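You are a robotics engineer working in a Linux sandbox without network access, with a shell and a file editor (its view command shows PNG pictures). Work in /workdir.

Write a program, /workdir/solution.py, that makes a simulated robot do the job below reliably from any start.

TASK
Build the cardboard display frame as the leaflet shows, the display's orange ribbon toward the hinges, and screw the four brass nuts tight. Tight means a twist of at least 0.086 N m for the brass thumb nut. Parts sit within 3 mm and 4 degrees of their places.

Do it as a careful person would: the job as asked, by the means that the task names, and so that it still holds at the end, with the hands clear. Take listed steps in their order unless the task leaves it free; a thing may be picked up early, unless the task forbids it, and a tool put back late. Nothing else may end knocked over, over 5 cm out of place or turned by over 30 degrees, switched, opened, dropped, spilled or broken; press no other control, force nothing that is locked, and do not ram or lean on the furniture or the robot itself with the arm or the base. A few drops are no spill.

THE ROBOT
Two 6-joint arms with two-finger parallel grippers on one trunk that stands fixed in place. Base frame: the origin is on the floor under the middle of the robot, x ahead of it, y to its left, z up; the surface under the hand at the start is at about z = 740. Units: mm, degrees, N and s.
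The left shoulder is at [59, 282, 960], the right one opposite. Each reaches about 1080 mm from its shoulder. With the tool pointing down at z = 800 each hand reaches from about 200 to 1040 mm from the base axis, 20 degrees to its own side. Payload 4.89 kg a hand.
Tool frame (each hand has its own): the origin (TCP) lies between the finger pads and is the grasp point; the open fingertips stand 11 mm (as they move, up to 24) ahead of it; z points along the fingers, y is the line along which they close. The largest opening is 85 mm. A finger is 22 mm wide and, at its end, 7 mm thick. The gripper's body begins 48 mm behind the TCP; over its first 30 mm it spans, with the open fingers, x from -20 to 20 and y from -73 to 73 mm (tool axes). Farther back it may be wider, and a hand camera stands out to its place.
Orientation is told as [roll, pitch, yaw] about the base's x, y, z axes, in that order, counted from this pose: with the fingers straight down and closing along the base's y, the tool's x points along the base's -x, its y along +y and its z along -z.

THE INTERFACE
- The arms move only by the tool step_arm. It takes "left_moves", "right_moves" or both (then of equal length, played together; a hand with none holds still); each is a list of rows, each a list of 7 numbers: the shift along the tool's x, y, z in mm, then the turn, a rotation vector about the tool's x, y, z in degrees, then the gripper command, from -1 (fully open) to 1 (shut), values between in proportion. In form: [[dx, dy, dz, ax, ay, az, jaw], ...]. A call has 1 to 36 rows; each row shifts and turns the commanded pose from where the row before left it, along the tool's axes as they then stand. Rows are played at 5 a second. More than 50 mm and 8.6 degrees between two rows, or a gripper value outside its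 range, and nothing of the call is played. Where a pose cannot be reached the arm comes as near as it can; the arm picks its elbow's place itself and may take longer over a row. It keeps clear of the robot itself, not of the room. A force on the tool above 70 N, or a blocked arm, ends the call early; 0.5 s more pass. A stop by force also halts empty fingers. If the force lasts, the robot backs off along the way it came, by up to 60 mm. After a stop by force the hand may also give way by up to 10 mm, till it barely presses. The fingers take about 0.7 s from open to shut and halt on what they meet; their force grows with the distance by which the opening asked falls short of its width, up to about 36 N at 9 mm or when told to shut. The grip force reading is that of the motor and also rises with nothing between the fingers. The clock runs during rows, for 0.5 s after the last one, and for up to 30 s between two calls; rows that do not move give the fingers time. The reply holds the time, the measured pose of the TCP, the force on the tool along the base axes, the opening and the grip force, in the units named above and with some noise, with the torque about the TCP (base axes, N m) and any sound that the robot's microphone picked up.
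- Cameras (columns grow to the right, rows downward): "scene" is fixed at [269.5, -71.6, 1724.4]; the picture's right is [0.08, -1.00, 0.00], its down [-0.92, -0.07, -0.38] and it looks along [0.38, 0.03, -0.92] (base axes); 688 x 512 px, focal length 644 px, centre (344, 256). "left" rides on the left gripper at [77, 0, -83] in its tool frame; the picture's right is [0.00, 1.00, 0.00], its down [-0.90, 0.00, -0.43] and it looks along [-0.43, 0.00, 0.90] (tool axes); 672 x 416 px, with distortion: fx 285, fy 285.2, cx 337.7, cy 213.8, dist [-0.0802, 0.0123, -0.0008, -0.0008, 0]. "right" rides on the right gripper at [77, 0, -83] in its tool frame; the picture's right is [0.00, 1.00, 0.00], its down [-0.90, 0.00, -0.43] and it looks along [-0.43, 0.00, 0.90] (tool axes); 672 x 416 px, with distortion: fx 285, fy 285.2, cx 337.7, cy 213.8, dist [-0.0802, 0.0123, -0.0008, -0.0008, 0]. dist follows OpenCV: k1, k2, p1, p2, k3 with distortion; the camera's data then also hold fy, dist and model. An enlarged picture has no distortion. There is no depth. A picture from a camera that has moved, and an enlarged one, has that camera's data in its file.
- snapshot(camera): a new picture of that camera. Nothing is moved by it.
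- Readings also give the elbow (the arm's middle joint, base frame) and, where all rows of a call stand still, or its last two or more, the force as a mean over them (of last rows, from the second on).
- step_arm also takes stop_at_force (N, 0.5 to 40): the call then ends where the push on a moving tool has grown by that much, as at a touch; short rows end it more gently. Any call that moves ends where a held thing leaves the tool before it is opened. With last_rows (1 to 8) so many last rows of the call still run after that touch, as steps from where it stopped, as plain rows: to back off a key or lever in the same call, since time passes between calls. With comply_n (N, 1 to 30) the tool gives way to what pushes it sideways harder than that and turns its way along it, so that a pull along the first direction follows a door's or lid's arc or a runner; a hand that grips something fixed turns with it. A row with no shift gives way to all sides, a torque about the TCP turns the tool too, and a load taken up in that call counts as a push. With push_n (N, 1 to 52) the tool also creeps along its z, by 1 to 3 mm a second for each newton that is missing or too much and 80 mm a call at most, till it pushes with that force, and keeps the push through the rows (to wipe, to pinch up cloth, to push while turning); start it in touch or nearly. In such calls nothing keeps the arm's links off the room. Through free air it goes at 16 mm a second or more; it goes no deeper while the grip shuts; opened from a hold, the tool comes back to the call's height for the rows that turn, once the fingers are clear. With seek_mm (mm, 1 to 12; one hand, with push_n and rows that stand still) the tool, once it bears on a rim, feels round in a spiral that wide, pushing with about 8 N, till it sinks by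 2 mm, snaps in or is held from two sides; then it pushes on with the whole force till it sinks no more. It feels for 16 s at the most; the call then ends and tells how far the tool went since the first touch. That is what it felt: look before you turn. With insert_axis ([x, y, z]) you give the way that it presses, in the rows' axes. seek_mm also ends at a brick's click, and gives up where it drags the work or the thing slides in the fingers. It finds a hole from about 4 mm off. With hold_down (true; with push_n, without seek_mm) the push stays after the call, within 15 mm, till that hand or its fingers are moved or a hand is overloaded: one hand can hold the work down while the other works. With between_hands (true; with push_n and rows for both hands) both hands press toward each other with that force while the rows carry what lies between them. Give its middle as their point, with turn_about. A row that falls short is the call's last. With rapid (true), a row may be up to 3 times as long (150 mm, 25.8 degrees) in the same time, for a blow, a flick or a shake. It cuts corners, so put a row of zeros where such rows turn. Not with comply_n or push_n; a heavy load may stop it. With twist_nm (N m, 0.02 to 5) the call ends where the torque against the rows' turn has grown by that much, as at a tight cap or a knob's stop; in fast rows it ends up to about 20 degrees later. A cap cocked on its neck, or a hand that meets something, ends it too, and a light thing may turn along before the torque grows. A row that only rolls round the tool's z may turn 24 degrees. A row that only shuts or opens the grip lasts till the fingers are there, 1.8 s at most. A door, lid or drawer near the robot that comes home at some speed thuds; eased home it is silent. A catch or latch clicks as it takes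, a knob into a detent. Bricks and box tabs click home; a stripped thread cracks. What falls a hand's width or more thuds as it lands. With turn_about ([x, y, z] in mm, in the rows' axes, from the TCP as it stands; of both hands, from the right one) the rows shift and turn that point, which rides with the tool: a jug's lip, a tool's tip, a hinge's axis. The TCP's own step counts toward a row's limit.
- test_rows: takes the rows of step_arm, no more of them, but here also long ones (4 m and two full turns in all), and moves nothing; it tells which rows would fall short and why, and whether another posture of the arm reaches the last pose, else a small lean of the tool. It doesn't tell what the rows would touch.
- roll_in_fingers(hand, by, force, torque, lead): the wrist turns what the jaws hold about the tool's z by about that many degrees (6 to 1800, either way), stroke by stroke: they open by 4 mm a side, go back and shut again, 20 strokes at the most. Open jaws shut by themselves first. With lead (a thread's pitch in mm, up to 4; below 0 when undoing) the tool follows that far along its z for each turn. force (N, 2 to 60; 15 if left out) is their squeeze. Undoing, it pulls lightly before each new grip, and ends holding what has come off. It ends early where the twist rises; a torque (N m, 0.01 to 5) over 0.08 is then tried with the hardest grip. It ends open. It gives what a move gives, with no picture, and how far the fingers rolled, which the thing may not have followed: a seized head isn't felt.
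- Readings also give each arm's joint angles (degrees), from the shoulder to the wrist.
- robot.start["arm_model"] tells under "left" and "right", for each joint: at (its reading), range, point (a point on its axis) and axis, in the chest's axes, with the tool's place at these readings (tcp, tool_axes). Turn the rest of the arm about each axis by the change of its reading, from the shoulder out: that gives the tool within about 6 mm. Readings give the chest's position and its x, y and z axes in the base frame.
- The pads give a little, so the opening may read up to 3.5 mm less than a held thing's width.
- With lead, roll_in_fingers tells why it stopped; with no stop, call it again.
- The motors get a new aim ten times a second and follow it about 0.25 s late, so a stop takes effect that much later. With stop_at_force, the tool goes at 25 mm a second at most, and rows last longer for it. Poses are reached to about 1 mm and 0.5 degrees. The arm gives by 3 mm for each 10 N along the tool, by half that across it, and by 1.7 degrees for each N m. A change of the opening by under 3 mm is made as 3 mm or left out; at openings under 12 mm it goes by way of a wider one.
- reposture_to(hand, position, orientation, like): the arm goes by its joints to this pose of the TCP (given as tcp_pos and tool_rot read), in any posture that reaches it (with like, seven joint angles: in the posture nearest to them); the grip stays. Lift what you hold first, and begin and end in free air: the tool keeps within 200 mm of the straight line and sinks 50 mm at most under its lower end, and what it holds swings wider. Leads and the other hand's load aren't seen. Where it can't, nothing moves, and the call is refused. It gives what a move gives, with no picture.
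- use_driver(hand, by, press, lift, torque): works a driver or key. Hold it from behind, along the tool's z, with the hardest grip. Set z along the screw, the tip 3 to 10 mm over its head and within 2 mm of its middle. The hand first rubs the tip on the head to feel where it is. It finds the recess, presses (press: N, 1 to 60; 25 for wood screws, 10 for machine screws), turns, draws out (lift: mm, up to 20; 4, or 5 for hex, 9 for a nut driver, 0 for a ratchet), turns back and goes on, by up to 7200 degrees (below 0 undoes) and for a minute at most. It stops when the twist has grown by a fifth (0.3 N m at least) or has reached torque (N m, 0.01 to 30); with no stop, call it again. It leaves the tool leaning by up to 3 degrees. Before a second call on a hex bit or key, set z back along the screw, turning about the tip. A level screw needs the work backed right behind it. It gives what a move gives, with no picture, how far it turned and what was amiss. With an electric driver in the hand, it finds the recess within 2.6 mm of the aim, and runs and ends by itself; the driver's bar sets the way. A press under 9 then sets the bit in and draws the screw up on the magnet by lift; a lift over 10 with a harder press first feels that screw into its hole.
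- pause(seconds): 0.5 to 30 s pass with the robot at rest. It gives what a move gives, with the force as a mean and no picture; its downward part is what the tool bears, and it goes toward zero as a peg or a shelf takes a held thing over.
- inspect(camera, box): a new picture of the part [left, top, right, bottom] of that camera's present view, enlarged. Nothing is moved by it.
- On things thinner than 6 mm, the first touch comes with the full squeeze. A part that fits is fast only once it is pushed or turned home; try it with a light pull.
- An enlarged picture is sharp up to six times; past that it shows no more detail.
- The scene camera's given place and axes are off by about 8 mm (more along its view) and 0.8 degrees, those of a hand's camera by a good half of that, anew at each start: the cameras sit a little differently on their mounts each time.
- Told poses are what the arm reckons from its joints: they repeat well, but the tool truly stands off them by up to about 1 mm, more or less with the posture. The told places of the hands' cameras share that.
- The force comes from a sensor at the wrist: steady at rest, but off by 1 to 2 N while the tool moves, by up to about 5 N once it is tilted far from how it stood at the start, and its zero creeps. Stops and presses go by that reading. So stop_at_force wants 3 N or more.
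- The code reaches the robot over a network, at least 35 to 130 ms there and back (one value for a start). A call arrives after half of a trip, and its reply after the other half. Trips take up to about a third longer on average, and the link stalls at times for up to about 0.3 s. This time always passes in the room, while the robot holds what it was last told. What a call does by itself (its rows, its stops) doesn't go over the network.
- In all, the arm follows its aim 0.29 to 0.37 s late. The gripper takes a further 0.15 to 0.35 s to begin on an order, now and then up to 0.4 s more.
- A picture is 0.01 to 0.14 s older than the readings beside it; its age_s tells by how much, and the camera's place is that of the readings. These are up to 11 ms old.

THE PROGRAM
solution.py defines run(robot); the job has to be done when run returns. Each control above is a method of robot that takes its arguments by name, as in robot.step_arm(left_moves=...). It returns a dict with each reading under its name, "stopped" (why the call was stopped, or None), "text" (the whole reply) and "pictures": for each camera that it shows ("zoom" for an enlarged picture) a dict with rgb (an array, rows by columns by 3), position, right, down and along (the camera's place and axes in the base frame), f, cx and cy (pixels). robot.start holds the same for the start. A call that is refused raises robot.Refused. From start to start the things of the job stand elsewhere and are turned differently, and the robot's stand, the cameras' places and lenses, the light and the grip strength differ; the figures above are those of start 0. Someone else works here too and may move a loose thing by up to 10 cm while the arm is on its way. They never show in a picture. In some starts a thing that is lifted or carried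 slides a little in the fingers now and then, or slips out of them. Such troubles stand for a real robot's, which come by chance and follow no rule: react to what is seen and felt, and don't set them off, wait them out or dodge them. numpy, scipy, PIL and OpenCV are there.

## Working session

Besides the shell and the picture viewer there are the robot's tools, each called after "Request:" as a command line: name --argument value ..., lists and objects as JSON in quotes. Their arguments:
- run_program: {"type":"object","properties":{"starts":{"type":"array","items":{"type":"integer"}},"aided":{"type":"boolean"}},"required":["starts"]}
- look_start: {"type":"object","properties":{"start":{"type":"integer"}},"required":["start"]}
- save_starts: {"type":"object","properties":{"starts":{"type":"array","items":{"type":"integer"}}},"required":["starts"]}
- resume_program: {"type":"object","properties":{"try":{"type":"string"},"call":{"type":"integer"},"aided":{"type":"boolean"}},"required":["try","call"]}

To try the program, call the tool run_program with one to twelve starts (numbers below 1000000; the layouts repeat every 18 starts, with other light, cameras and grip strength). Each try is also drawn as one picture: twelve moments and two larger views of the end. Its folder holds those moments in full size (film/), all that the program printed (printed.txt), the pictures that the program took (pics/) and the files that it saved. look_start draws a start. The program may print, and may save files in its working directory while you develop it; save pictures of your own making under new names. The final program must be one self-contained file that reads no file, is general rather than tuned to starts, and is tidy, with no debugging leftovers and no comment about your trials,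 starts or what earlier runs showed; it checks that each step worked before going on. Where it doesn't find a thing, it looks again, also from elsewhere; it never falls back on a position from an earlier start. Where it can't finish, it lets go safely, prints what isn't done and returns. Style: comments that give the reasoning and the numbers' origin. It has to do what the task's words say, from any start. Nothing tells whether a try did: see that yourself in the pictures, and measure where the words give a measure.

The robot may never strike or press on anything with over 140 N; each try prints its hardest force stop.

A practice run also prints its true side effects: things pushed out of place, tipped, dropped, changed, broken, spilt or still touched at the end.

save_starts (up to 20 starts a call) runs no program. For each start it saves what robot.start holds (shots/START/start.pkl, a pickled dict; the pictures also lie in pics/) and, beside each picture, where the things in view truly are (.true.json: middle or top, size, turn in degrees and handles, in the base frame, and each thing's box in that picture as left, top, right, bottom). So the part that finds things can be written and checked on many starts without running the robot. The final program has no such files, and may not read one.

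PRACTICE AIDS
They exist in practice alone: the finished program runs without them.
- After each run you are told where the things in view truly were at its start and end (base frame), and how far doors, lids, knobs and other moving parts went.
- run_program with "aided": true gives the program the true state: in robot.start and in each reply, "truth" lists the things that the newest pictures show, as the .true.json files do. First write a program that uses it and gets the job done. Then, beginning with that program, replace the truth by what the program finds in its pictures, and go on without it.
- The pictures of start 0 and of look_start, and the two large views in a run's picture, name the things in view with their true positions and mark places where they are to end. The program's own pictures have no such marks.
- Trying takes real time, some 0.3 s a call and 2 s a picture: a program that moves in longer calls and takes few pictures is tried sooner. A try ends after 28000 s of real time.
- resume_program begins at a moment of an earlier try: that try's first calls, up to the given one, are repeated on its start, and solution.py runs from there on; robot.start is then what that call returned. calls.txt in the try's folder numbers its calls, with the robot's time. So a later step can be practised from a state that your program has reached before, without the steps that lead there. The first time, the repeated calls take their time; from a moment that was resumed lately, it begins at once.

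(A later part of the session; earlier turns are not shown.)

View /workdir/runs/053_start1012/film.png

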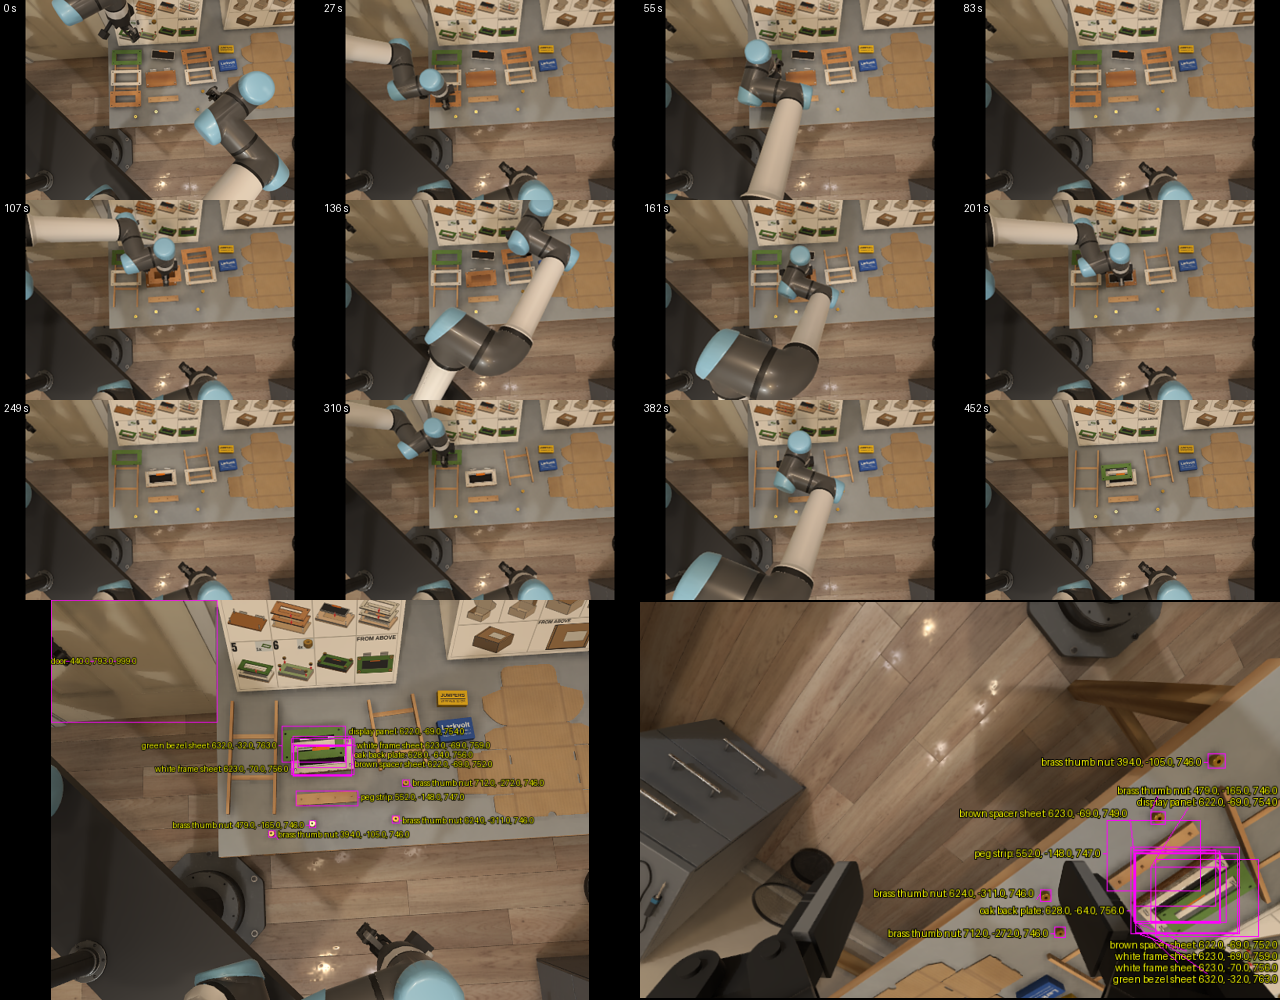

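```bash
cd /workdir; ls; ls dev src; wc -l src/*.py; cat src/e_layers.py
```

```text
dev
log.txt
pics
runs
shots
solution.py
src
src_old
start0
view
dev:
ba1.py
build.py
col.py
common.py
corr.json
dbg.py
e1.py
e10.py
e2.py
e3.py
e4.py
e5.py
e6.py
e7.py
e8.py
e9.py
ed.py
exp.py
final_v1.py
lay.py
lf.py
lib0.py
meas.py
mkres.py
mont.py
names.py
nutcases.json
nutcases.pkl
plans
reg.sh
replay.py
res.py
spots.pkl
sum.sh
t1.py
t10.py
t11.py
t12.py
t13.py
t14.py
t15.py
t16.py
t2.py
t3.py
t4.py
t5.py
t6.py
t7.py
t8.py
t9.py
t_scene.py
x1.py
x_audit.py
x_audit2.py

src:
a_head.py
b_vision.py
c_arm.py
d_bench.py
e_layers.py
f_nuts.py
  119 src/a_head.py
  533 src/b_vision.py
  289 src/c_arm.py
  232 src/d_bench.py
  270 src/e_layers.py
  416 src/f_nuts.py
 1859 total

# ---------------------------------------------------------------- laying the sheets and the display

# A way to take a part somewhere: the arm, its tool's pose in the part's frame, the part's goal.
Carry = namedtuple("Carry", "arm grasp goal")


def overlap(part, frame, other, other_frame):
    """Whether two parts' outlines, seen from above, come within 3 mm of each other."""
    boxes = [(tuple(f[:2, 3]), tuple(2 * p.half + 3.0), yaw_of(f)) for p, f in ((part, frame), (other, other_frame))]
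    return cv2.rotatedRectangleIntersection(*boxes)[0] != cv2.INTERSECT_NONE


def corner_errors(part, frame, goal):
    """How far the part's corners lie from their places, in the goal's axes."""
    offset = inverse(goal) @ frame
    offset = offset @ flat_pose((0, 0, 0), wrap(yaw_of(offset), part.period) - yaw_of(offset))
    return carry(offset, part.corners) - part.corners


class Stacker:
    """Lays the layers on the plate one by one, and looks at each before it fetches the next."""

    def __init__(self, bench):
        self.bench, self.room = bench, bench.room
        # Where parts were taken from; others can be set aside there.
        self.vacated = []
        # The arms and grip directions with which the present layer has been tried.
        self.tries = []

    def lay_all(self):
        for part, top in LAYERS:
            # None stands for a check that failed: the part may lie on the stack then, so no other is brought.
            in_place, self.tries = False, []
            for _ in range(10):
                if in_place is False:
                    self.bench.attempt(self.bring, part, top)
                in_place = self.bench.attempt(self.check, part, top)
                if in_place:
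                    break
            else:
                return
            self.bench.level += 1

    def plan(self, part, source, goals, arms):
        """Ways to carry the part, best first. The fingers close across its width, 8 mm down its
        sides, 7 on the display's 7.3 mm flange; over the stack they stay above the layer below.
        To gain reach or to miss something, the hand may lean, or take it 22 mm off its middle,
        toward the camera so that this end stays in view. What has failed counts as worse."""
        plate, depth = self.bench.plate, 7.0 if part is DISPLAY else 8.0
        if part is not DISPLAY and level_gap(source, plate) < 80.0:
            depth = np.clip(source[2, 3] - plate[2, 3] - self.bench.stack_top - 0.5, 3.0, depth)
        leans = (0, -8, 8, -16, 16, -24, 24) if depth > 5.0 else (0,)
        goals = [goal @ flat_pose((0, 0, 0), yaw) for goal in goals for yaw in np.arange(0.0, 360.0, part.period)]
        options = []
        for arm, flip, lean, shift in itertools.product(arms, (0, 180), leans, (0, 22)):
            axes = tool_axes(flip, lean)
            tip = -shift * heading(flip) - (depth - 11.0 * abs(np.sin(np.radians(lean)))) * UP
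            grasp = pose(tip - finger_reach(2 * part.half[1]) * axes[:, 2], axes)
            for goal in goals:
                ends = (source @ grasp, goal @ grasp)
                if all(self.room.allows(arm, raised(end, height)) for end in ends for height in (0.0, 50.0)):
                    cost = sum(arm.strain(end) + abs(arm.posture(end)[1]) / 50 for end in ends)
                    cost += 15.0 * sum(other is arm and ends[0][:3, 0] @ facing > 0.0 for other, facing in self.tries)
                    options.append((cost + abs(lean) + shift / 3 + gap(source, goal)[1] / 10, Carry(arm, grasp, goal)))
        return [way for _, way in sorted(options, key=lambda option: option[0])]

    def bring(self, part, top):
        """Fetches a part of this kind and lays it at that height, or first clears the way to it."""
        bench = self.bench
        if bench.stale or not bench.loose[part]:
            bench.survey(part)
        others = [(other, frame) for other in (BEZEL, FRAME, SPACER) if other is not part for frame in bench.loose[other]]
        if not bench.loose[part]:
            print(f"The {part.name} is not to be seen; it may lie under another part.")
            unmoved = [item for item in others if all(level_gap(item[1], place) > 35.0 for place in self.vacated)]
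            return self.set_aside(*unmoved[0]) if unmoved else None
        sources = sorted(bench.loose[part], key=lambda source: sum(overlap(part, source, *item) for item in others))
        for other, frame in others:
            # Sheets rest higher than the display, so where they overlap it they lie on top.
            if part is DISPLAY and overlap(part, sources[0], other, frame):
                self.set_aside(other, frame)
        for source in sources:
            for way in self.plan(part, source, [raised(bench.plate, top)], bench.arms)[:1]:
                arm = bench.use(way.arm)
                blocked = STACK.shows_green(bench.measure_stack(arm), raised(bench.plate, bench.stack_top))
                goals = [raised(bench.plate, top)]
                frame, view = self.sight(arm, part, source, goals)
                if part is BEZEL or not (blocked or part.shows_green(view, frame)):
                    return self.place(arm, part, *self.pick(arm, part, frame, goals))
                print("The green bezel lies in the way.")
                bench.survey(BEZEL)
                return self.set_aside(BEZEL, bench.loose[BEZEL][0]) if bench.loose[BEZEL] else None
        raise Trouble(f"the {part.name} lies out of reach")

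    def set_aside(self, part, source):
        """Moves a sheet that is in the way to where another one lay, so that it can be taken again."""
        bench = self.bench
        lying = [(other, frame) for other, frames in bench.loose.items() for frame in frames]
        places = [place for place in self.vacated if not any(overlap(SPACER, place, *item) for item in lying)]
        ways = self.plan(part, source, places, bench.arms)
        if not ways:
            raise Trouble(f"there is no place within reach to set the {part.name} aside")
        arm = bench.use(ways[0].arm)
        held, goal = self.pick(arm, part, self.sight(arm, part, source, places)[0], places)
        arm.travel(raised(goal, 25.0) @ inverse(held), hang=8.0)
        arm.lower(raised(goal, -2.0) @ inverse(self.held_pose(arm, part, held)), 4.0)
        self.release(arm, part)
        bench.loose[part].append(goal)
        self.tries = []

    def sight(self, arm, part, guess, goals):
        """The pose of a loose part as the hand sees it from above, and that view."""
        arm.opening = FULL_OPEN
        ways = self.plan(part, guess, goals, [arm])
        yaw = yaw_of(guess @ ways[0].grasp) + 180.0 if ways else arm.bearing(guess[:3, 3])
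        # From another side the lamp's glare lies elsewhere.
        for swing in (0.0, 110.0):
            arm.travel(self.room.viewpoint(arm, guess[:3, 3], 130.0, yaw + swing))
            view = arm.look(carry(guess, part.corners), 45.0)
            for frame in part.sight(view, guess, 45.0):
                log("sighted", part.name, fmt(frame))  #D
                self.room.include(carry(frame, part.corners))
                return frame, view
        self.tries.append((arm, -heading(yaw)))
        raise Trouble(f"the {part.name} is no longer where it was seen")

    def pick(self, arm, part, frame, goals):
        """Takes up the part. Gives its pose in the tool's frame, and the goal that suits this grip."""
        bench, width = self.bench, 2 * part.half[1]
        arm.opening = min(FULL_OPEN, width + 14.0)
        tried, seen = [], frame
        for way in self.plan(part, frame, goals, [arm]):
            if any(abs(way.grasp[0, 3] - x) < 12.0 for x in tried):
                continue
            tried.append(way.grasp[0, 3])
            arm.travel(raised(seen @ way.grasp, 35.0))
            self.tries.append((arm, arm.aim[:3, 0]))
            seen = part.follow(arm.look(carry(seen, part.corners), 10.0), seen)
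            if seen is None:
                raise Trouble(f"the {part.name} is no longer where it was seen")
            log("   over", arm.side, fmt(seen), "grasp", fmt(way.grasp))  #D
            arm.settle(raised(seen @ way.grasp, 25.0))
            if arm.lower(seen @ way.grasp, 4.0):
                if carry(inverse(seen), fingertips(arm.tool, arm.opening))[:, 2].min() > -2.2:
                    arm.rise(30.0)
                    continue
                # The tips stand on something low enough; as they close they reach out further.
                arm.rise(finger_reach(width) - finger_reach(arm.opening))
            # 4 mm under the width gives 18 N: firm, and far from crushing the card.
            if abs(arm.grip(width - 4.0) - width) > 2.5:
                raise Trouble(f"the fingers closed to {arm.read('grip_width')} mm, not on the {part.name}")
            arm.way_back, held = arm.tool, inverse(arm.tool) @ seen
            arm.rise(35.0)
            bench.loose[part] = [other for other in bench.loose[part] if level_gap(other, frame) > 46.0]
            if part is not DISPLAY and tilt_of(seen) < 2.0 and level_gap(seen, bench.plate) > 120.0:
                self.vacated.append(seen)
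            return self.held_pose(arm, part, held), way.goal
        raise Trouble(f"the fingers find no free place on the {part.name}")

    @staticmethod
    def held_pose(arm, part, held, sharp=False):
        """Where the part lies in the hand now; it may have slid."""
        view = arm.look(carry(arm.tool @ held, part.corners), 10.0)
        frame = part.follow(view, arm.tool_at(view) @ held, (8.0,) + part.reaches)
        if frame is None:
            raise Trouble(f"the {part.name} is not in the hand as it was")
        rough = frame  #D
        frame = arm.sharpen(part, frame) if sharp else frame
        log("   held", fmt(inverse(arm.tool_at(view)) @ frame), "w", arm.read("grip_width"), arm.read("grip_force"), "sharp-rough", (inverse(rough) @ frame)[:3, 3].round(2), rotvec_of((inverse(rough) @ frame)[:3, :3]).round(2))  #D
        return inverse(arm.tool_at(view)) @ frame

    def check_studs(self, arm, part, held, goal):
        """With the load in hand, stops just short, where the camera sees two studs past its end.
        Gives the goal as they show it."""
        plate = self.bench.plate
        over = arm.cleared(goal @ inverse(held), hang=8.0)
        eye = carry(inverse(plate), (over @ arm.mount @ arm.correction)[:3, 3])
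        side = np.sign(plate[:3, 0] @ over[:3, 0])
        end = np.array([side * part.half[0], 0.0, (over @ held)[2, 3] - plate[2, 3]])
        hidden = side * (eye[0] + (end[0] - eye[0]) * (eye[2] - STUD_TOP) / (eye[2] - end[2]))
        arm.travel(pose(-side * plate[:3, 0] * max(0.0, hidden + 7.0 - HOLES[0, 0])) @ over, hang=8.0)
        shift = self.bench.stud_shift(arm, HOLES[HOLES[:, 0] * side > 0])
        arm.move(over)
        return pose(shift) @ goal

    def place(self, arm, part, held, goal):
        """Lines the part up 2.5 mm over the studs' tips, or the display over the window that its back
        fits in, lowers it by touch and lets go. If it catches, it is lifted and measured anew."""
        bench = self.bench
        goal = self.check_studs(arm, part, held, goal)
        tips_z = bench.plate[2, 3] + STUD_TOP
        for retries in range(4, -1, -1):
            held = self.held_pose(arm, part, held, sharp=True)
            seated = goal @ inverse(held)
            # The fingertips stand below a sheet, so it is let go a little high and slides the rest.
            spare = fingertips(seated, arm.read("grip_width"))[:, 2].min() - bench.plate[2, 3] - bench.stack_top
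            target = raised(seated, -1.0 if part is DISPLAY else max(0.0, 0.7 - spare))
            hover = raised(seated, 9.0 if part is DISPLAY else tips_z + 2.5 + part.thickness - goal[2, 3])
            if arm.lower(hover, 5.0):
                raise Trouble(f"the {part.name} met something above its place")
            arm.settle(hover)
            log("   hover", corner_errors(part, arm.tool @ held, goal)[:, :2].round(2).tolist())  #D
            touched = arm.lower(arm.aim @ inverse(hover) @ target, 6.0)
            short = arm.tool[2, 3] - target[2, 3]
            entered = tips_z - (arm.tool @ held)[2, 3] + part.thickness
            log("   lowered: touched", touched, "short %.1f entered %.1f" % (short, entered), corner_errors(part, arm.tool @ held, goal)[:, :2].round(2).tolist())  #D
            down = not touched or short < 3.0
            if part is DISPLAY:
                # No stud guides it, and each landing errs anew by the arm's 1 mm steps.
                done = down and np.abs(corner_errors(part, arm.tool @ held, goal)[:, :2]).max() < 0.85 - 0.1 * retries
            else:
                # A sheet that binds with the studs already in its holes frees itself when let go.
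                done = down or entered > (5.0 if retries > 2 else 1.5)
            if done:
                return self.release(arm, part)
            arm.rise(hover[2, 3] + 2.0 - arm.aim[2, 3])
        raise Trouble(f"the {part.name} does not go down into its place")

    @staticmethod
    def release(arm, part):
        arm.way_back = None
        arm.grip(min(FULL_OPEN, 2 * part.half[1] + 12.0))
        arm.rise(25.0)

    def check(self, part, top):
        """Tells whether the part lies in its place. A sheet that hangs on the studs is pressed
        home; a part that lies on the stack in any other way is taken up and laid again."""
        bench = self.bench
        arm, pressed = bench.use(bench.active), False
        for _ in range(5):
            for end in (0, 1, -1):
                view = bench.view_stack(arm, end)
                frame = next(part.sight(view, raised(bench.plate, top), 70.0), None)
                if frame is not None:
                    frame = arm.sharpen(part, frame)
                    break
            # The layer below may be of the same kind; it lies a whole sheet lower.
            if frame is None or ((part, round(top - 3.6, 1)) in LAYERS and frame[2, 3] < bench.plate[2, 3] + top - 1.8):
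                log("check: absent", part.name)  #D
                return False
            # Down means that no corner stands half a sheet too high.
            down = corner_errors(part, frame, raised(bench.plate, top))[:, 2].max() < (2.5 if pressed else 1.8)
            if down and not bench.fit_plate(arm, view, bench.level + 1):
                raise Trouble("the stack does not show where and as it should")
            goal = raised(bench.plate, top)
            offset = np.abs(corner_errors(part, frame, goal)[:, :2]).max()
            log("check", part.name, corner_errors(part, frame, goal).round(2).tolist(), down)  #D
            # The frames' windows leave the display 1.2 mm all round.
            if down and offset < (0.9 if part is DISPLAY else 1.5):
                return True
            pressed = not (pressed or down or part is DISPLAY or offset > 3.0)
            if pressed:
                self.press(arm, frame, goal)
            else:
                print(f"The {part.name} lies amiss on the stack.")
                self.place(arm, part, *self.pick(arm, part, frame, [goal]))
        raise Trouble(f"the {part.name} does not stay in its place")

    def press(self, arm, frame, goal):
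        """Shut fingers press lightly on each end bar, between the studs; the higher end first."""
        arm.opening = 0.0
        for spot in sorted(carry(frame, [[-69.5, 0.0, 0.0], [69.5, 0.0, 0.0]]), key=lambda point: -point[2]):
            bearing = arm.bearing(spot)
            axes = tool_axes(bearing + wrap(yaw_of(goal) + 90.0 - bearing, 180.0))
            tool = pose([*spot[:2], goal[2, 3] + finger_reach(0.0)], axes)
            arm.travel(arm.cleared(tool))
            arm.lower(raised(tool, -2.0), 7.0)
            arm.rise(20.0)
```

```bash
cd /workdir; cat src/d_bench.py
```

```text
# ---------------------------------------------------------------- the table and what lies on it

# The leaflet's layers, each with the height of its top face over the plate's. The display's
# flange lies on the spacers, and the two frames pass round it.
LAYERS = ((SPACER, 3.6), (SPACER, 7.2), (DISPLAY, 14.5), (FRAME, 10.8), (FRAME, 14.4), (BEZEL, 18.0))


def tile_boxes(size, count):
    """Boxes that cover a picture, count by count, and overlap by a tenth."""
    tile = np.array(size) / (0.9 * count + 0.1)
    corners = 0.9 * tile * list(itertools.product(range(count), repeat=2))
    return np.rint(np.hstack([corners, corners + tile])).astype(int).tolist()


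class Bench:
    """The two arms, the plate with the layers on it so far, and the parts that lie loose."""

    def __init__(self, robot):
        self.robot = robot
        self.arms = [Arm(robot, "left"), Arm(robot, "right")]
        self.active = self.arms[1]
        self.room = Room(self.arms)
        self.level = 0
        self.loose = {part: [] for part, _ in LAYERS}
        # After any surprise, what is known of the loose things' places is not trusted.
        self.stale = True

    @property
    def plate(self):
        """The middle of the plate's top face; y points toward the hinges."""
        return self.room.plate

    @property
    def table_z(self):
        return self.plate[2, 3] - PLATE.thickness

    def topmost(self, level):
        """The part whose face lies round the studs after so many layers, and that face's height."""
        return [layer for layer in ((PLATE, 0.0),) + LAYERS[:level] if layer[0] is not DISPLAY][-1]

    @property
    def stack_top(self):
        return self.topmost(self.level)[1]

    def attempt(self, step, *arguments):
        """Runs a step; if it fails, lets go safely and gives None."""
        try:
            return step(*arguments)
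        except Trouble as trouble:
            print(f"Noticed: {trouble}.")
            log("TROUBLE in", step.__name__)  #D
            self.stale = True
            for arm in self.arms:
                self.let_go(arm)
            return None

    @staticmethod
    def let_go(arm):
        """Puts a load back where it came from, or else straight down, and lifts the hand clear."""
        def holds():
            return arm.grip(arm.opening) > arm.opening + 2.0

        if arm.way_back is not None and holds():
            with suppress(Trouble):
                arm.travel(raised(arm.way_back, 25.0), hang=8.0)
            with suppress(Trouble):
                if holds():
                    arm.lower(raised(arm.aim, arm.way_back[2, 3] - arm.aim[2, 3] - 1.0), 4.0)
        arm.way_back = None
        with suppress(Trouble):
            if arm.opening > 0.0:
                arm.grip(min(FULL_OPEN, max(arm.opening, arm.read("grip_width")) + 10.0))
            arm.move(arm.cleared(arm.aim), step=10.0)

    @staticmethod
    def park(arm):
        if gap(arm.aim, arm.rest)[0] > 10.0:
            arm.travel(arm.rest)

    def use(self, arm):
        """One arm works at a time; the other waits at its side."""
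        self.active = arm
        for other in self.arms:
            if other is not arm:
                self.park(other)
        return arm

    def wide_views(self):
        """Pictures of the whole table: from the scene camera and, if more are asked for, from each
        hand at three places, 320 mm up and so above the leaflet."""
        for arm in self.arms:
            self.park(arm)
        scene = self.robot.start["pictures"]["scene"]
        gains, boxes = colour_gains(scene), tile_boxes(np.shape(scene["rgb"])[1::-1], 3)
        SHOT[0] += 9  #D
        yield [View(self.robot.inspect(camera="scene", box=box)["pictures"]["zoom"], gains) for box in boxes]
        for arm in self.arms:
            arm.opening, sets = FULL_OPEN, []
            arm.travel(raised(arm.rest, 60.0))
            for x, y in ((380.0, 280.0), (380.0, 60.0), (640.0, 140.0)):
                place = np.array([x, y * arm.outward, TABLE_Z + 320.0])
                arm.travel(pose(place, tool_axes(arm.bearing(place))))
                sets.append([arm.enlarge(box) for box in tile_boxes(arm.size, 2)])
            arm.travel(raised(arm.rest, 60.0))
            self.park(arm)
            yield from sets

    @staticmethod
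    def table_plan(views, cell):
        """All that the arms can reach, at the height of the parts' tops."""
        return Plan(views, np.array([620.0, 0.0, TABLE_Z + 12.0]), 520.0, cell)

    def find_stack(self, views, plan, level):
        """The plate under an outline that lies about where it did, or that has the topmost face's
        colour and hinges on one side; else None. The scene camera errs by 8 mm and 0.8 degrees,
        which makes 22 mm on the table."""
        part, height = self.topmost(level)
        for guess in part.matches(plan, 3) + STACK.matches(plan, 12):
            top, share = STACK.confirm(views, guess, (6.0, 4.0, 2.0), lies_level)
            for plate in (raised(top, -height) @ flat_pose((0, 0, 0), yaw) for yaw in (0, 180) if share):
                familiar = self.plate is not None and level_gap(plate, self.plate) < 22.0 and gap(plate, self.plate)[1] < 8.0
                if familiar or (part.face_share(views, top) > 0.85 and hinge_contrast(views, plate) > 1.5):
                    return plate
        return None

    def overviews(self):
        """Yields each set of wide views with its plan, and the plate as it shows there. The first set
        to show the plate renews its place, but only if it has moved by more than the scene camera errs."""
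        found = False
        for views in self.wide_views():
            plan = self.table_plan(views, 2.0)
            seen = self.find_stack(views, plan, self.level)
            log("overview plate", None if seen is None else fmt(seen))  #D
            if seen is not None and (self.plate is None or level_gap(seen, self.plate) > 30.0 or gap(seen, self.plate)[1] > 8.0):
                if found:
                    seen = None
                else:
                    self.room.plate = flat_pose([*seen[:2, 3], TABLE_Z + PLATE.thickness], yaw_of(seen))
                    self.room.include(carry(self.plate, PLATE.corners))
            found = found or seen is not None
            yield views, plan, self.plate if seen is None else seen

    def survey(self, wanted):
        """Renews the list of loose parts, and goes on looking till the plate and the wanted part are seen."""
        parts = list(dict.fromkeys(part for part, _ in LAYERS[self.level:]))
        self.loose = {part: [] for part in self.loose}
        for views, plan, plate in self.overviews():
            for part in (part for part in parts if not self.loose[part]):
                for frame in part.search(views, plan, 8):
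                    if plate is None or level_gap(frame, plate) > 30.0:
                        # From afar heights are not to be trusted, and places only to some 20 mm.
                        self.loose[part].append(flat_pose([*frame[:2, 3], TABLE_Z + 15.0], yaw_of(frame)))
                        self.room.include(carry(frame, part.corners * [0.75, 0.5, 0.0]))
            log("survey", {part.name: [f[:2, 3].round() for f in frames] for part, frames in self.loose.items()})  #D
            if plate is not None and self.loose[wanted]:
                break
        self.stale = False
        if self.plate is None:
            raise Trouble("the back plate is not to be seen")

    def calibrate(self, arm):
        """Calibrates the hand's camera on the sheet that it can look at from the most sides."""
        if self.stale or not self.loose[SPACER]:
            self.survey(SPACER)
        options = [(part, frame, [tool for tool in arm.calibration_poses(frame) if self.room.allows(arm, tool)])
                   for part in (SPACER, FRAME, BEZEL) for frame in self.loose[part]]
        options = [option for option in options if len(option[2]) >= 6]
        if not options:
            raise Trouble(f"no sheet lies where the {arm.side} hand can look at it from all sides")
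        arm.opening = FULL_OPEN
        self.use(arm).calibrate(*min(options, key=lambda option: arm.strain(option[2][0]) - 5 * len(option[2])))
        return True

    def view_stack(self, arm, end=0, swing=0.0):
        """A picture from over the plate's middle, or from over one end (-1 or 1) toward the other."""
        point = carry(self.plate, [50.0 * end, 0.0, 0.0])
        yaw, bearing = yaw_of(self.plate), arm.bearing(point)
        yaw = yaw + 90.0 * (1 + end) if end else bearing + wrap(yaw - bearing, 180.0)
        arm.opening = FULL_OPEN
        arm.travel(self.room.viewpoint(arm, point, 125.0, yaw + swing))
        return arm.look(carry(self.plate, PLATE.corners), 40.0)

    def fit_plate(self, arm, view, level):
        """Renews the plate's pose, with so many layers on it; tells whether that worked.
        The topmost face tells the height best. As it has half a mm of play on the studs,
        their tips then tell the place, until nuts may hide them."""
        part, top = self.topmost(level)
        studs = [Studs(HOLES)] * (level < len(LAYERS))
        outlines, plan = [], Plan([view], self.plate[:3, 3] + top * UP, 130.0, 1.5)
        for guess in (self.plate, self.find_stack([view], plan, level)):
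            if guess is not None:
                face = flat_pose([*guess[:2, 3], self.plate[2, 3] + top], yaw_of(guess))
                outlines.append(fit([view], STACK, face, (6.0, 4.0, 2.0), keeps_plane(face)))
        plate = raised(max(outlines, key=lambda outline: outline[1])[0], -top)
        log("   outline shares", [round(s, 2) for _, s in outlines])  #D
        ends = arm.look_at_ends(raised(plate, (top + STUD_TOP) / 2), 16.0)
        plate, share = fit(ends, Assembly([(part, top)] + [(tips, 0.0) for tips in studs]), plate, conditions=lies_level)
        log("   joint", fmt(plate), "share %.2f" % share)  #D
        for tips in studs:
            plate = fit(ends, tips, plate, (1.0, 0.6, 0.4), keeps_plane(plate))[0]
        log("plate", arm.side, fmt(plate), "share %.2f" % share)  #D
        # Nuts and a holding finger can hide half of the edges. The two hands agree on the
        # height within 2 mm; a fit to the foot of a wall is off by 3.6.
        if share < (0.33 if studs else 0.27) or (level and abs(plate[2, 3] - self.plate[2, 3]) > 2.7):
            return False
        self.room.plate = flat_pose(plate[:3, 3], yaw_of(plate))
        return True

    def stud_shift(self, arm, places):
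        """How far these studs' tips show from where the plate was measured, with a load in hand."""
        plate, studs = self.plate, Studs(places)

        def keeps_turn(frame):
            return np.append(keeps_plane(plate)(frame), 8.0 * wrap(yaw_of(frame) - yaw_of(plate)))

        seen, share = fit([arm.look(carry(plate, studs.tips), 10.0)], studs, plate, conditions=keeps_turn)
        shift = (carry(seen, places) - carry(plate, places)).mean(0) * [1.0, 1.0, 0.0]
        log("   near studs", shift.round(2), "share %.2f" % share)  #D
        # The arm's own error changes by a mm or so with its posture; more means that the plate has slid.
        if share < 0.3 or np.linalg.norm(shift) > 1.8:
            raise Trouble("the plate has moved since it was measured")
        return shift

    def measure_stack(self, arm, end=0):
        """Renews the plate's pose and gives the view of it. Turning the hand moves its shadow and the glare."""
        for swing in (0.0, 30.0, -30.0):
            view = self.view_stack(arm, end, swing)
            if self.fit_plate(arm, view, self.level):
                return view
        raise Trouble("the stack does not show where and as it should")
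```

```bash
cd /workdir; cat src/a_head.py src/c_arm.py
```

```text
"""Builds the cardboard display frame and screws its four thumb nuts tight.

The leaflet's order is kept: two brown spacers on the back plate's studs, the display with its
ribbon toward the hinges, two white frames, the green bezel, four nuts. The scene camera tells
roughly where things lie; all that is touched is first measured by the hand's own camera.
Lengths are in mm, angles in degrees. The parts' sizes are measured from enlarged pictures.
"""

import itertools
from collections import namedtuple
from contextlib import suppress
from functools import cached_property

import cv2
import numpy as np
from scipy import fft, ndimage
from scipy.spatial.transform import Rotation

UP = np.array([0.0, 0.0, 1.0])
# From the robot's description: the table's height, the tool's axes with the fingers down, the largest opening.
TABLE_Z = 740.0
TOOL_DOWN = np.diag([-1.0, 1.0, -1.0])
FULL_OPEN = 85.0


CLOCK, SHOT = [0.0], [0]  #D
LOG, say = [], print  #D
def log(*words): LOG or LOG.append(open("log.txt", "w")); say("%.0f/%d" % (CLOCK[0], SHOT[0]), *words, file=LOG[0], flush=True)  #D
def print(*words): log("PRINT", *words); "Noticed" in str(words) or say(*words)  #D
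def fmt(T): return "%s yaw %.2f tilt %.2f" % (T[:3, 3].round(2), yaw_of(T), tilt_of(T))  #D
np.set_printoptions(suppress=True, linewidth=200)  #D
class Recorder:  #D
    def __init__(self, robot):  #D
        self.robot, self.start, self.Refused = robot, robot.start, robot.Refused  #D
        self.keep("start", {}, robot.start)  #D
    def keep(self, name, arguments, reply):  #D
        slim = {k: v for k, v in reply.items() if k != "pictures"}  #D
        if name in ("start", "inspect"): slim["pictures"] = {c: {k: v for k, v in p.items() if k != "rgb"} for c, p in reply["pictures"].items()}  #D
        with open("replies.pkl", "ab") as file: __import__("pickle").dump((name, arguments, slim), file)  #D
        return reply  #D
    def __getattr__(self, name): return lambda **arguments: self.keep(name, arguments, getattr(self.robot, name)(**arguments))  #D
class Trouble(Exception):
    """A step did not work; the text says what was seen or felt."""


# ---------------------------------------------------------------- poses (4 x 4 matrices)

def unit(v):
    return v / np.linalg.norm(v, axis=-1, keepdims=True)


def wrap(angle, period=360.0):
    """The like angle that lies nearest to zero."""
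    return (angle + period / 2) % period - period / 2


def heading(yaw):
    return np.stack([np.cos(np.radians(yaw)), np.sin(np.radians(yaw)), np.zeros_like(yaw, float)], -1)


def turn(rotvec):
    return cv2.Rodrigues(np.radians(np.asarray(rotvec, float)))[0]


def rotvec_of(rotation):
    return Rotation.from_matrix(rotation).as_rotvec(degrees=True)


def pose(position=(0, 0, 0), rotation=None):
    result = np.eye(4)
    result[:3, 3] = position
    if rotation is not None:
        result[:3, :3] = rotation
    return result


def flat_pose(position, yaw):
    return pose(position, turn([0, 0, yaw]))


def nudge(six):
    """The pose of a shift (first three) and a rotation vector (last three)."""
    return pose(six[:3], turn(six[3:]))


def inverse(frame):
    return pose(-frame[:3, :3].T @ frame[:3, 3], frame[:3, :3].T)


def carry(frame, points):
    """Points that are given in the frame, in the axes that the frame is given in."""
    return np.asarray(points, float) @ frame[:3, :3].T + frame[:3, 3]


def raised(frame, height):
    return pose([0, 0, height]) @ frame


def yaw_of(frame):
    return np.degrees(np.arctan2(frame[1, 0], frame[0, 0]))


def tilt_of(frame):
    return np.degrees(np.arccos(np.clip(frame[2, 2], -1, 1)))


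def gap(a, b):
    """Distance and angle between two poses."""
    return np.linalg.norm(a[:3, 3] - b[:3, 3]), np.linalg.norm(rotvec_of(a[:3, :3].T @ b[:3, :3]))


def level_gap(a, b):
    return np.linalg.norm(a[:2, 3] - b[:2, 3])


def tool_axes(yaw, lean=0.0, roll=0.0):
    """Fingers down; a positive lean, about the closing line, lifts the camera's side."""
    return turn([0, 0, yaw]) @ TOOL_DOWN @ turn([0, lean, 0]) @ turn([roll, 0, 0])


# ---------------------------------------------------------------- an arm and its camera

# Carried things and fingertips stay above this: a nut just begun on its stud reaches 41 mm.
CLEAR_Z = TABLE_Z + 54.0


def finger_reach(opening):
    """How far the fingertips stand ahead of the TCP: they swing on 57 mm links, 11 to 24 mm."""
    return 24.3 - 57.15 * (0.995 - np.sqrt(1 - (opening / 114.3 - 0.096) ** 2))


def fingertips(tool, opening):
    """The corners of the two 22 mm by 7 mm finger ends."""
    sides = [sign * (opening / 2 + thickness) for sign in (-1, 1) for thickness in (0.0, 7.0)]
    return carry(tool, grid_points((-11.0, 11.0), sides) + finger_reach(opening) * UP)


class Arm:
    def __init__(self, robot, side):
        self.robot, self.side = robot, side
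        self.reply = robot.start
        self.aim, self.at_rest = self.tool, True
        self.opening = FULL_OPEN
        # Where to put back what the hand holds if a step fails.
        self.way_back = None
        # The camera: its lens, its told place on the hand, and what calibration adds to that place.
        picture = robot.start["pictures"][side]
        self.lens = {key: picture[key] for key in ("f", "cx", "cy", "dist")}
        self.size = np.array(np.shape(picture["rgb"])[1::-1])
        self.gains = colour_gains(picture)
        self.mount = inverse(self.tool) @ View(picture).told
        self.correction = np.eye(4)
        # The arm's build, as far as it takes to tell what is within reach.
        model = robot.start["arm_model"][side]
        points, axes = np.array(model["point"]), np.array(model["axis"])
        self.base = points[0] + robot.start["chest position"]
        in_plane = points - np.outer(points @ axes[1], axes[1])
        self.length = np.linalg.norm(in_plane[3] - in_plane[0]) + np.linalg.norm(in_plane[4] - in_plane[3])
        self.wrist_link = abs((points[6] - points[4]) @ axes[5])
        self.side_step = (points[5] - points[0]) @ axes[1]
        self.hand_length = (np.array(model["tcp"]) - points[5]) @ np.array(model["tool_axes"][2])
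        self.outward = np.sign(self.base[1])
        # Here the arm is out of the other one's way and out of the scene camera's view of the work.
        self.rest = pose([self.base[0] + 320.0, self.base[1] + 30.0 * self.outward, TABLE_Z + 260.0], tool_axes(0.0))

    def read(self, name):
        return np.array(self.reply[f"{self.side}_{name}"], float)

    @property
    def tool(self):
        rotation = Rotation.from_euler("xyz", self.read("tool_rot"), degrees=True).as_matrix()
        return pose(self.read("tcp_pos"), rotation @ TOOL_DOWN)

    def posture(self, tool):
        """For a tool pose: reach to spare, the last joint's turn, the arm's bearing, wrist housings."""
        wrist = tool[:3, 3] - self.hand_length * tool[:3, 2]
        span = wrist - self.base
        distance = max(np.hypot(span[0], span[1]), abs(self.side_step) + 1)
        bearing = np.degrees(np.arctan2(span[1], span[0]) - np.arcsin(self.side_step / distance))
        across = heading(bearing + 90.0)
        link = unit(np.cross(tool[:3, 2], across))
        fore_end = wrist - self.wrist_link * link - self.side_step * across
        stretch = np.linalg.norm(fore_end - self.base)
        twist = np.degrees(np.arctan2(link @ tool[:3, 1], -link @ tool[:3, 0]))
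        return min(self.length - stretch, stretch - 200.0), twist, bearing, np.array([wrist, wrist - self.wrist_link * link, fore_end])

    def bearing(self, point):
        return self.posture(pose(point, TOOL_DOWN))[2]

    def reaches(self, tool):
        """The last joint ends at 175 degrees either way."""
        spare, twist = self.posture(tool)[:2]
        return spare > 8.0 and abs(twist) < 166.0

    def strain(self, tool):
        """How little the pose suits this arm: near the end of its reach, or far on the other's side."""
        return max(0.0, 50.0 - self.posture(tool)[0]) / 5 + max(0.0, -self.outward * tool[1, 3] - 60.0) / 20

    def path(self, start, target, step):
        """Poses on the straight way, turning the way round that the last joint allows."""
        z = start[:3, :3].T @ target[:3, 2]
        axis = np.cross(UP, z)
        swing = axis * np.degrees(np.arctan2(np.linalg.norm(axis), z[2])) / (np.linalg.norm(axis) + 1e-12)
        spin = rotvec_of((start[:3, :3] @ turn(swing)).T @ target[:3, :3])[2]
        (_, twist0, bearing0, _), (_, twist1, bearing1, _) = self.posture(start), self.posture(target)
        wanted = twist1 - twist0 - (bearing1 - bearing0)
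        spin = wanted + wrap(spin - wanted)
        shift = target[:3, 3] - start[:3, 3]
        # A row may turn 8.6 degrees.
        count = int(max(np.linalg.norm(shift) / step, np.hypot(np.linalg.norm(swing), spin) / 8.0)) + 1
        return [pose(start[:3, 3] + t * shift, start[:3, :3] @ turn(t * swing) @ turn([0, 0, t * spin]))
                for t in np.arange(1, count + 1) / count]

    def call(self, control, **arguments):
        """Gives why the call was stopped, or None. The robot keeps its aim from call to call,
        unless it was stopped or fell short, which shows as twice its own error of 1 mm and 0.5 degrees."""
        try:
            self.reply = getattr(self.robot, control)(**arguments)
        except self.robot.Refused as refusal:
            self.aim = self.tool
            raise Trouble(f"the robot refused {control}: {refusal}") from refusal
        self.at_rest = control == "pause"
        distance, angle = gap(self.aim, self.tool)
        if self.reply["stopped"] or distance > 2.0 or angle > 1.0:
            self.aim = self.tool
        if self.reply["stopped"]: log("   stop", self.side, self.reply["t"], self.reply["stopped"][:110], self.read("wrist_force"))  #D
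        if "sound" in self.reply["text"] or "hear" in self.reply["text"]: log("   SOUND", [l for l in self.reply["text"].split("\n") if "sound" in l or "hear" in l])  #D
        CLOCK[0] = self.reply["t"]  #D
        return self.reply["stopped"]

    def play(self, poses, **options):
        """One row a pose, 36 rows a call. Gives why it was stopped, or None."""
        for first in range(0, len(poses), 36):
            rows = []
            for target in poses[first:first + 36]:
                step = inverse(self.aim) @ target
                rows.append(np.round([*step[:3, 3], *rotvec_of(step[:3, :3]), 1 - 2 * self.opening / FULL_OPEN], 4).tolist())
                self.aim = target
            stopped = self.call("step_arm", **{f"{self.side}_moves": rows}, **options)
            if stopped:
                return stopped
        return None

    def move(self, *targets, step=40.0, **options):
        legs = zip((self.aim,) + targets, targets)
        return self.play([waypoint for start, end in legs for waypoint in self.path(start, end, step)], **options)

    def settle(self, target):
        """The arm moves in whole mm along the tool's axes and sags a little; one more such step
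        is made where it brings the tool nearer."""
        self.move(target, step=10.0)
        error = (inverse(self.tool) @ target)[:3, 3]
        if np.abs(error).max() > 0.65:
            self.move(self.aim @ pose(np.rint(error) * (np.abs(error) > 0.65)))

    def cleared(self, tool, hang=0.0):
        """The pose, raised if need be so that the fingertips, and a load that hangs lower, clear the work."""
        return raised(tool, max(0.0, CLEAR_Z + hang - fingertips(tool, self.opening)[:, 2].min()))

    def travel(self, target, hang=0.0):
        """Up, across and down, in rows of 40 mm (50 are allowed); half as fast with a load."""
        stops = [self.cleared(end, hang) for end in (self.aim, target) if self.cleared(end, hang)[2, 3] > end[2, 3] + 1.0]
        stopped = self.move(*stops, target, step=40.0 if self.way_back is None else 20.0)
        if stopped or gap(self.tool, target)[0] > 6.0:
            raise Trouble(f"the {self.side} hand did not get to {target[:3, 3].round()} ({stopped or 'it fell short'})")

    def lower(self, target, force):
        """Goes slowly to the target; tells whether it met something on the way. The force must be
        over 3 N, as the sensor errs by 2 N in motion."""
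        stopped = self.move(target, step=3.0, stop_at_force=force)
        if stopped and "force" not in stopped:
            raise Trouble(stopped)
        return bool(stopped)

    def rise(self, height):
        stopped = self.move(raised(self.aim, height), step=10.0)
        if stopped:
            raise Trouble(stopped)

    def grip(self, opening):
        """Five rows give the fingers their 0.7 s and their delay. Gives the opening reached."""
        self.opening = opening
        self.play([self.aim] * 5)
        return float(self.read("grip_width"))

    def enlarge(self, box):
        """A picture's told place strays from the tool's by a mm or so with the posture. The hand
        moves by the tool's readings, so the place is reckoned from these, once they are at rest."""
        if not self.at_rest:
            self.call("pause", seconds=0.5)
        picture = self.robot.inspect(camera=self.side, box=np.rint(box).astype(int).tolist())["pictures"]["zoom"]
        axes = np.array([picture["right"], picture["down"], picture["along"]]).T
        position = self.read("tcp_pos") + axes @ self.mount[:3, :3].T @ self.mount[:3, 3]
        SHOT[0] += 1  #D
        with open("poses.txt", "a") as file: say(SHOT[0], *position, file=file)  #D
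        return View({**picture, "position": position}, self.gains, self.correction)

    def look(self, points, margin):
        """An enlarged picture that takes in the points, with a margin in mm around them."""
        q = carry(inverse(self.tool @ self.mount @ self.correction), np.reshape(points, (-1, 3)))
        depth = np.maximum(q[:, 2:], 20.0)
        flat = np.clip(np.concatenate([(q[:, :2] + margin) / depth, (q[:, :2] - margin) / depth]), -1.4, 1.4)
        r2 = (flat ** 2).sum(1, keepdims=True)
        k1, k2 = self.lens["dist"][:2]
        pixels = flat * (1 + k1 * r2 + k2 * r2 ** 2) * self.lens["f"] + [self.lens["cx"], self.lens["cy"]]
        low, high = np.clip(pixels.min(0), 0, self.size), np.clip(pixels.max(0), 0, self.size)
        # The box gets the picture's own shape, and six times is the most that shows more.
        half = self.size / 2 * np.clip(((high - low) / self.size).max(), 1 / 6, 1.0)
        middle = np.clip((low + high) / 2, half, self.size - half)
        return self.enlarge([*(middle - half), *(middle + half)])

    def tool_at(self, view):
        return view.told @ inverse(self.mount)

    def look_at_ends(self, frame, margin=14.0):
        """A sharp picture of each end of a part or of the plate."""
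        return [self.look(carry(frame, end), margin) for end in (HOLES[:2], HOLES[2:])]

    def sharpen(self, part, frame):
        """A picture of a whole part tells its height to 2 mm; those of its ends tell it to 0.5."""
        return fit(self.look_at_ends(frame), part, frame, (1.5, 1.0, 0.7))[0]

    def calibration_poses(self, frame):
        """Views of a sheet from two heights, three sides and two slants, which together tell the
        camera's place on the hand apart from the sheet's place on the table."""
        middle, bearing = frame[:3, 3], self.bearing(frame[:3, 3])
        poses = []
        for swing, height, lean, roll, aside in ((0, 150, 0, 0, 0), (-120, 150, 0, 0, 70), (-120, 50, 0, 0, 0), (0, 50, 0, 0, 0),
                                                 (120, 50, 0, 0, 0), (120, 150, 0, 0, -70), (30, 100, 25, 0, 0), (0, 100, 0, 22, 0)):
            axes = tool_axes(bearing + swing, lean, roll)
            poses.append(pose(middle - height * axes[:, 2] + aside * axes[:, 1], axes))
        return poses

    def calibrate(self, part, frame, poses):
        """The camera's told place is off by several mm; the holes have a quarter of one to spare."""
        self.correction = np.eye(4)
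        views, found = [], []
        for tool in poses:
            self.travel(tool)
            view = self.look(carry(frame, part.corners), 18.0 if views else 45.0)
            seen = next(part.sight(view, frame, 45.0), None)
            if seen is None:
                raise Trouble(f"the {part.name} is no longer where it was seen")
            seen = seen @ flat_pose((0, 0, 0), 180.0 * (seen[:3, 0] @ frame[:3, 0] < 0))
            frame = frame if views else pose([*seen[:2, 3], frame[2, 3]], seen[:3, :3])
            views.append(view)
            found.append(part.edges(view, seen, 1.2))
        correction = np.eye(4)

        def misfit(x):
            return np.concatenate([edge_misfit(view, frame @ nudge(x[6:]), edges, view.told @ correction @ nudge(x[:6]))
                                   for view, edges in zip(views, found)]), np.zeros(0)

        for softness in (3.0, 0.5, 0.15):
            x = solve(misfit, softness, np.zeros(12))
            correction, frame = correction @ nudge(x[:6]), frame @ nudge(x[6:])
            for view in views:
                view.camera = view.told @ correction
            found = [part.edges(view, frame, 1.2) for view in views]
        # Each view has to agree, to a third of a mm, at a good part of its edges.
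        misfits = [np.abs(edge_misfit(view, frame, edges)) for view, edges in zip(views, found)]
        log("calibrated", self.side, part.name, len(views), correction[:3, 3].round(2), rotvec_of(correction[:3, :3]).round(2), fmt(frame), [(len(m), round(float(np.median(m)), 2)) for m in misfits])  #D
        if any((each < 0.35).sum() < 0.5 * part.least_edges for each in misfits):
            raise Trouble(f"the views of the {part.name} disagree")
        self.correction = correction


class Room:
    """Where the hands may go. Over the parts, and from them to the arms, the air is free. From
    25 mm outside that ground anything may stand that leans away at 55 degrees, as the leaflet does."""

    # Balls round the fingers, the two knuckles, the gripper's body and the camera (tool axes);
    # the last three radii are those of the wrist's housings.
    BALLS = np.array([[0, 0, 0], [0, 48, -55], [0, -48, -55], [0, 0, -90], [78, 0, -92]], float)
    RADII = np.array([14.0, 24.0, 24.0, 42.0, 26.0, 62.0, 62.0, 62.0])

    def __init__(self, arms):
        self.ground = np.array([arm.base[:2] for arm in arms], np.float32)
        self.plate = None

    def include(self, points):
        self.ground = cv2.convexHull(np.concatenate([self.ground, np.asarray(points, np.float32)[:, :2]]))[:, 0]

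    def allows(self, arm, tool):
        if not arm.reaches(tool):
            return False
        centres = np.concatenate([carry(tool, self.BALLS), arm.posture(tool)[3]])
        heights = centres[:, 2] - TABLE_Z
        outside = np.array([-cv2.pointPolygonTest(self.ground, centre[:2].tolist(), True) for centre in centres])
        slope = np.radians(55.0)
        free = outside + self.RADII / np.sin(slope) < 25.0 + heights / np.tan(slope)
        # Loose parts and their rests are up to 16 mm high, the frame with its nuts 41 mm.
        floor = np.full(len(centres), 18.0)
        if self.plate is not None:
            beyond = np.maximum(np.abs(carry(inverse(self.plate), centres)[:, :2]) - PLATE.half, 0.0)
            floor[np.linalg.norm(beyond, axis=1) < self.RADII] = 42.0
        return bool(free.all() and (heights - self.RADII > floor)[1:].all())

    def viewpoint(self, arm, point, height, yaw):
        """Fingers down over the point at that yaw, or as near to that as the arm and the room allow.
        The hand may stand back until the camera sees the point at 48 degrees, between the fingers."""
        options = itertools.product(np.arange(0.0, 1.1 * (83.0 + height) - 76.0, 20.0), range(-180, 180, 15))
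        for back, swing in sorted(options, key=lambda option: option[0] + 1.5 * abs(option[1])):
            tool = pose(point + height * UP - back * heading(yaw + swing), tool_axes(yaw + swing))
            if self.allows(arm, tool):
                return tool
        raise Trouble(f"the {arm.side} hand cannot get a view of {point.round()}")
```

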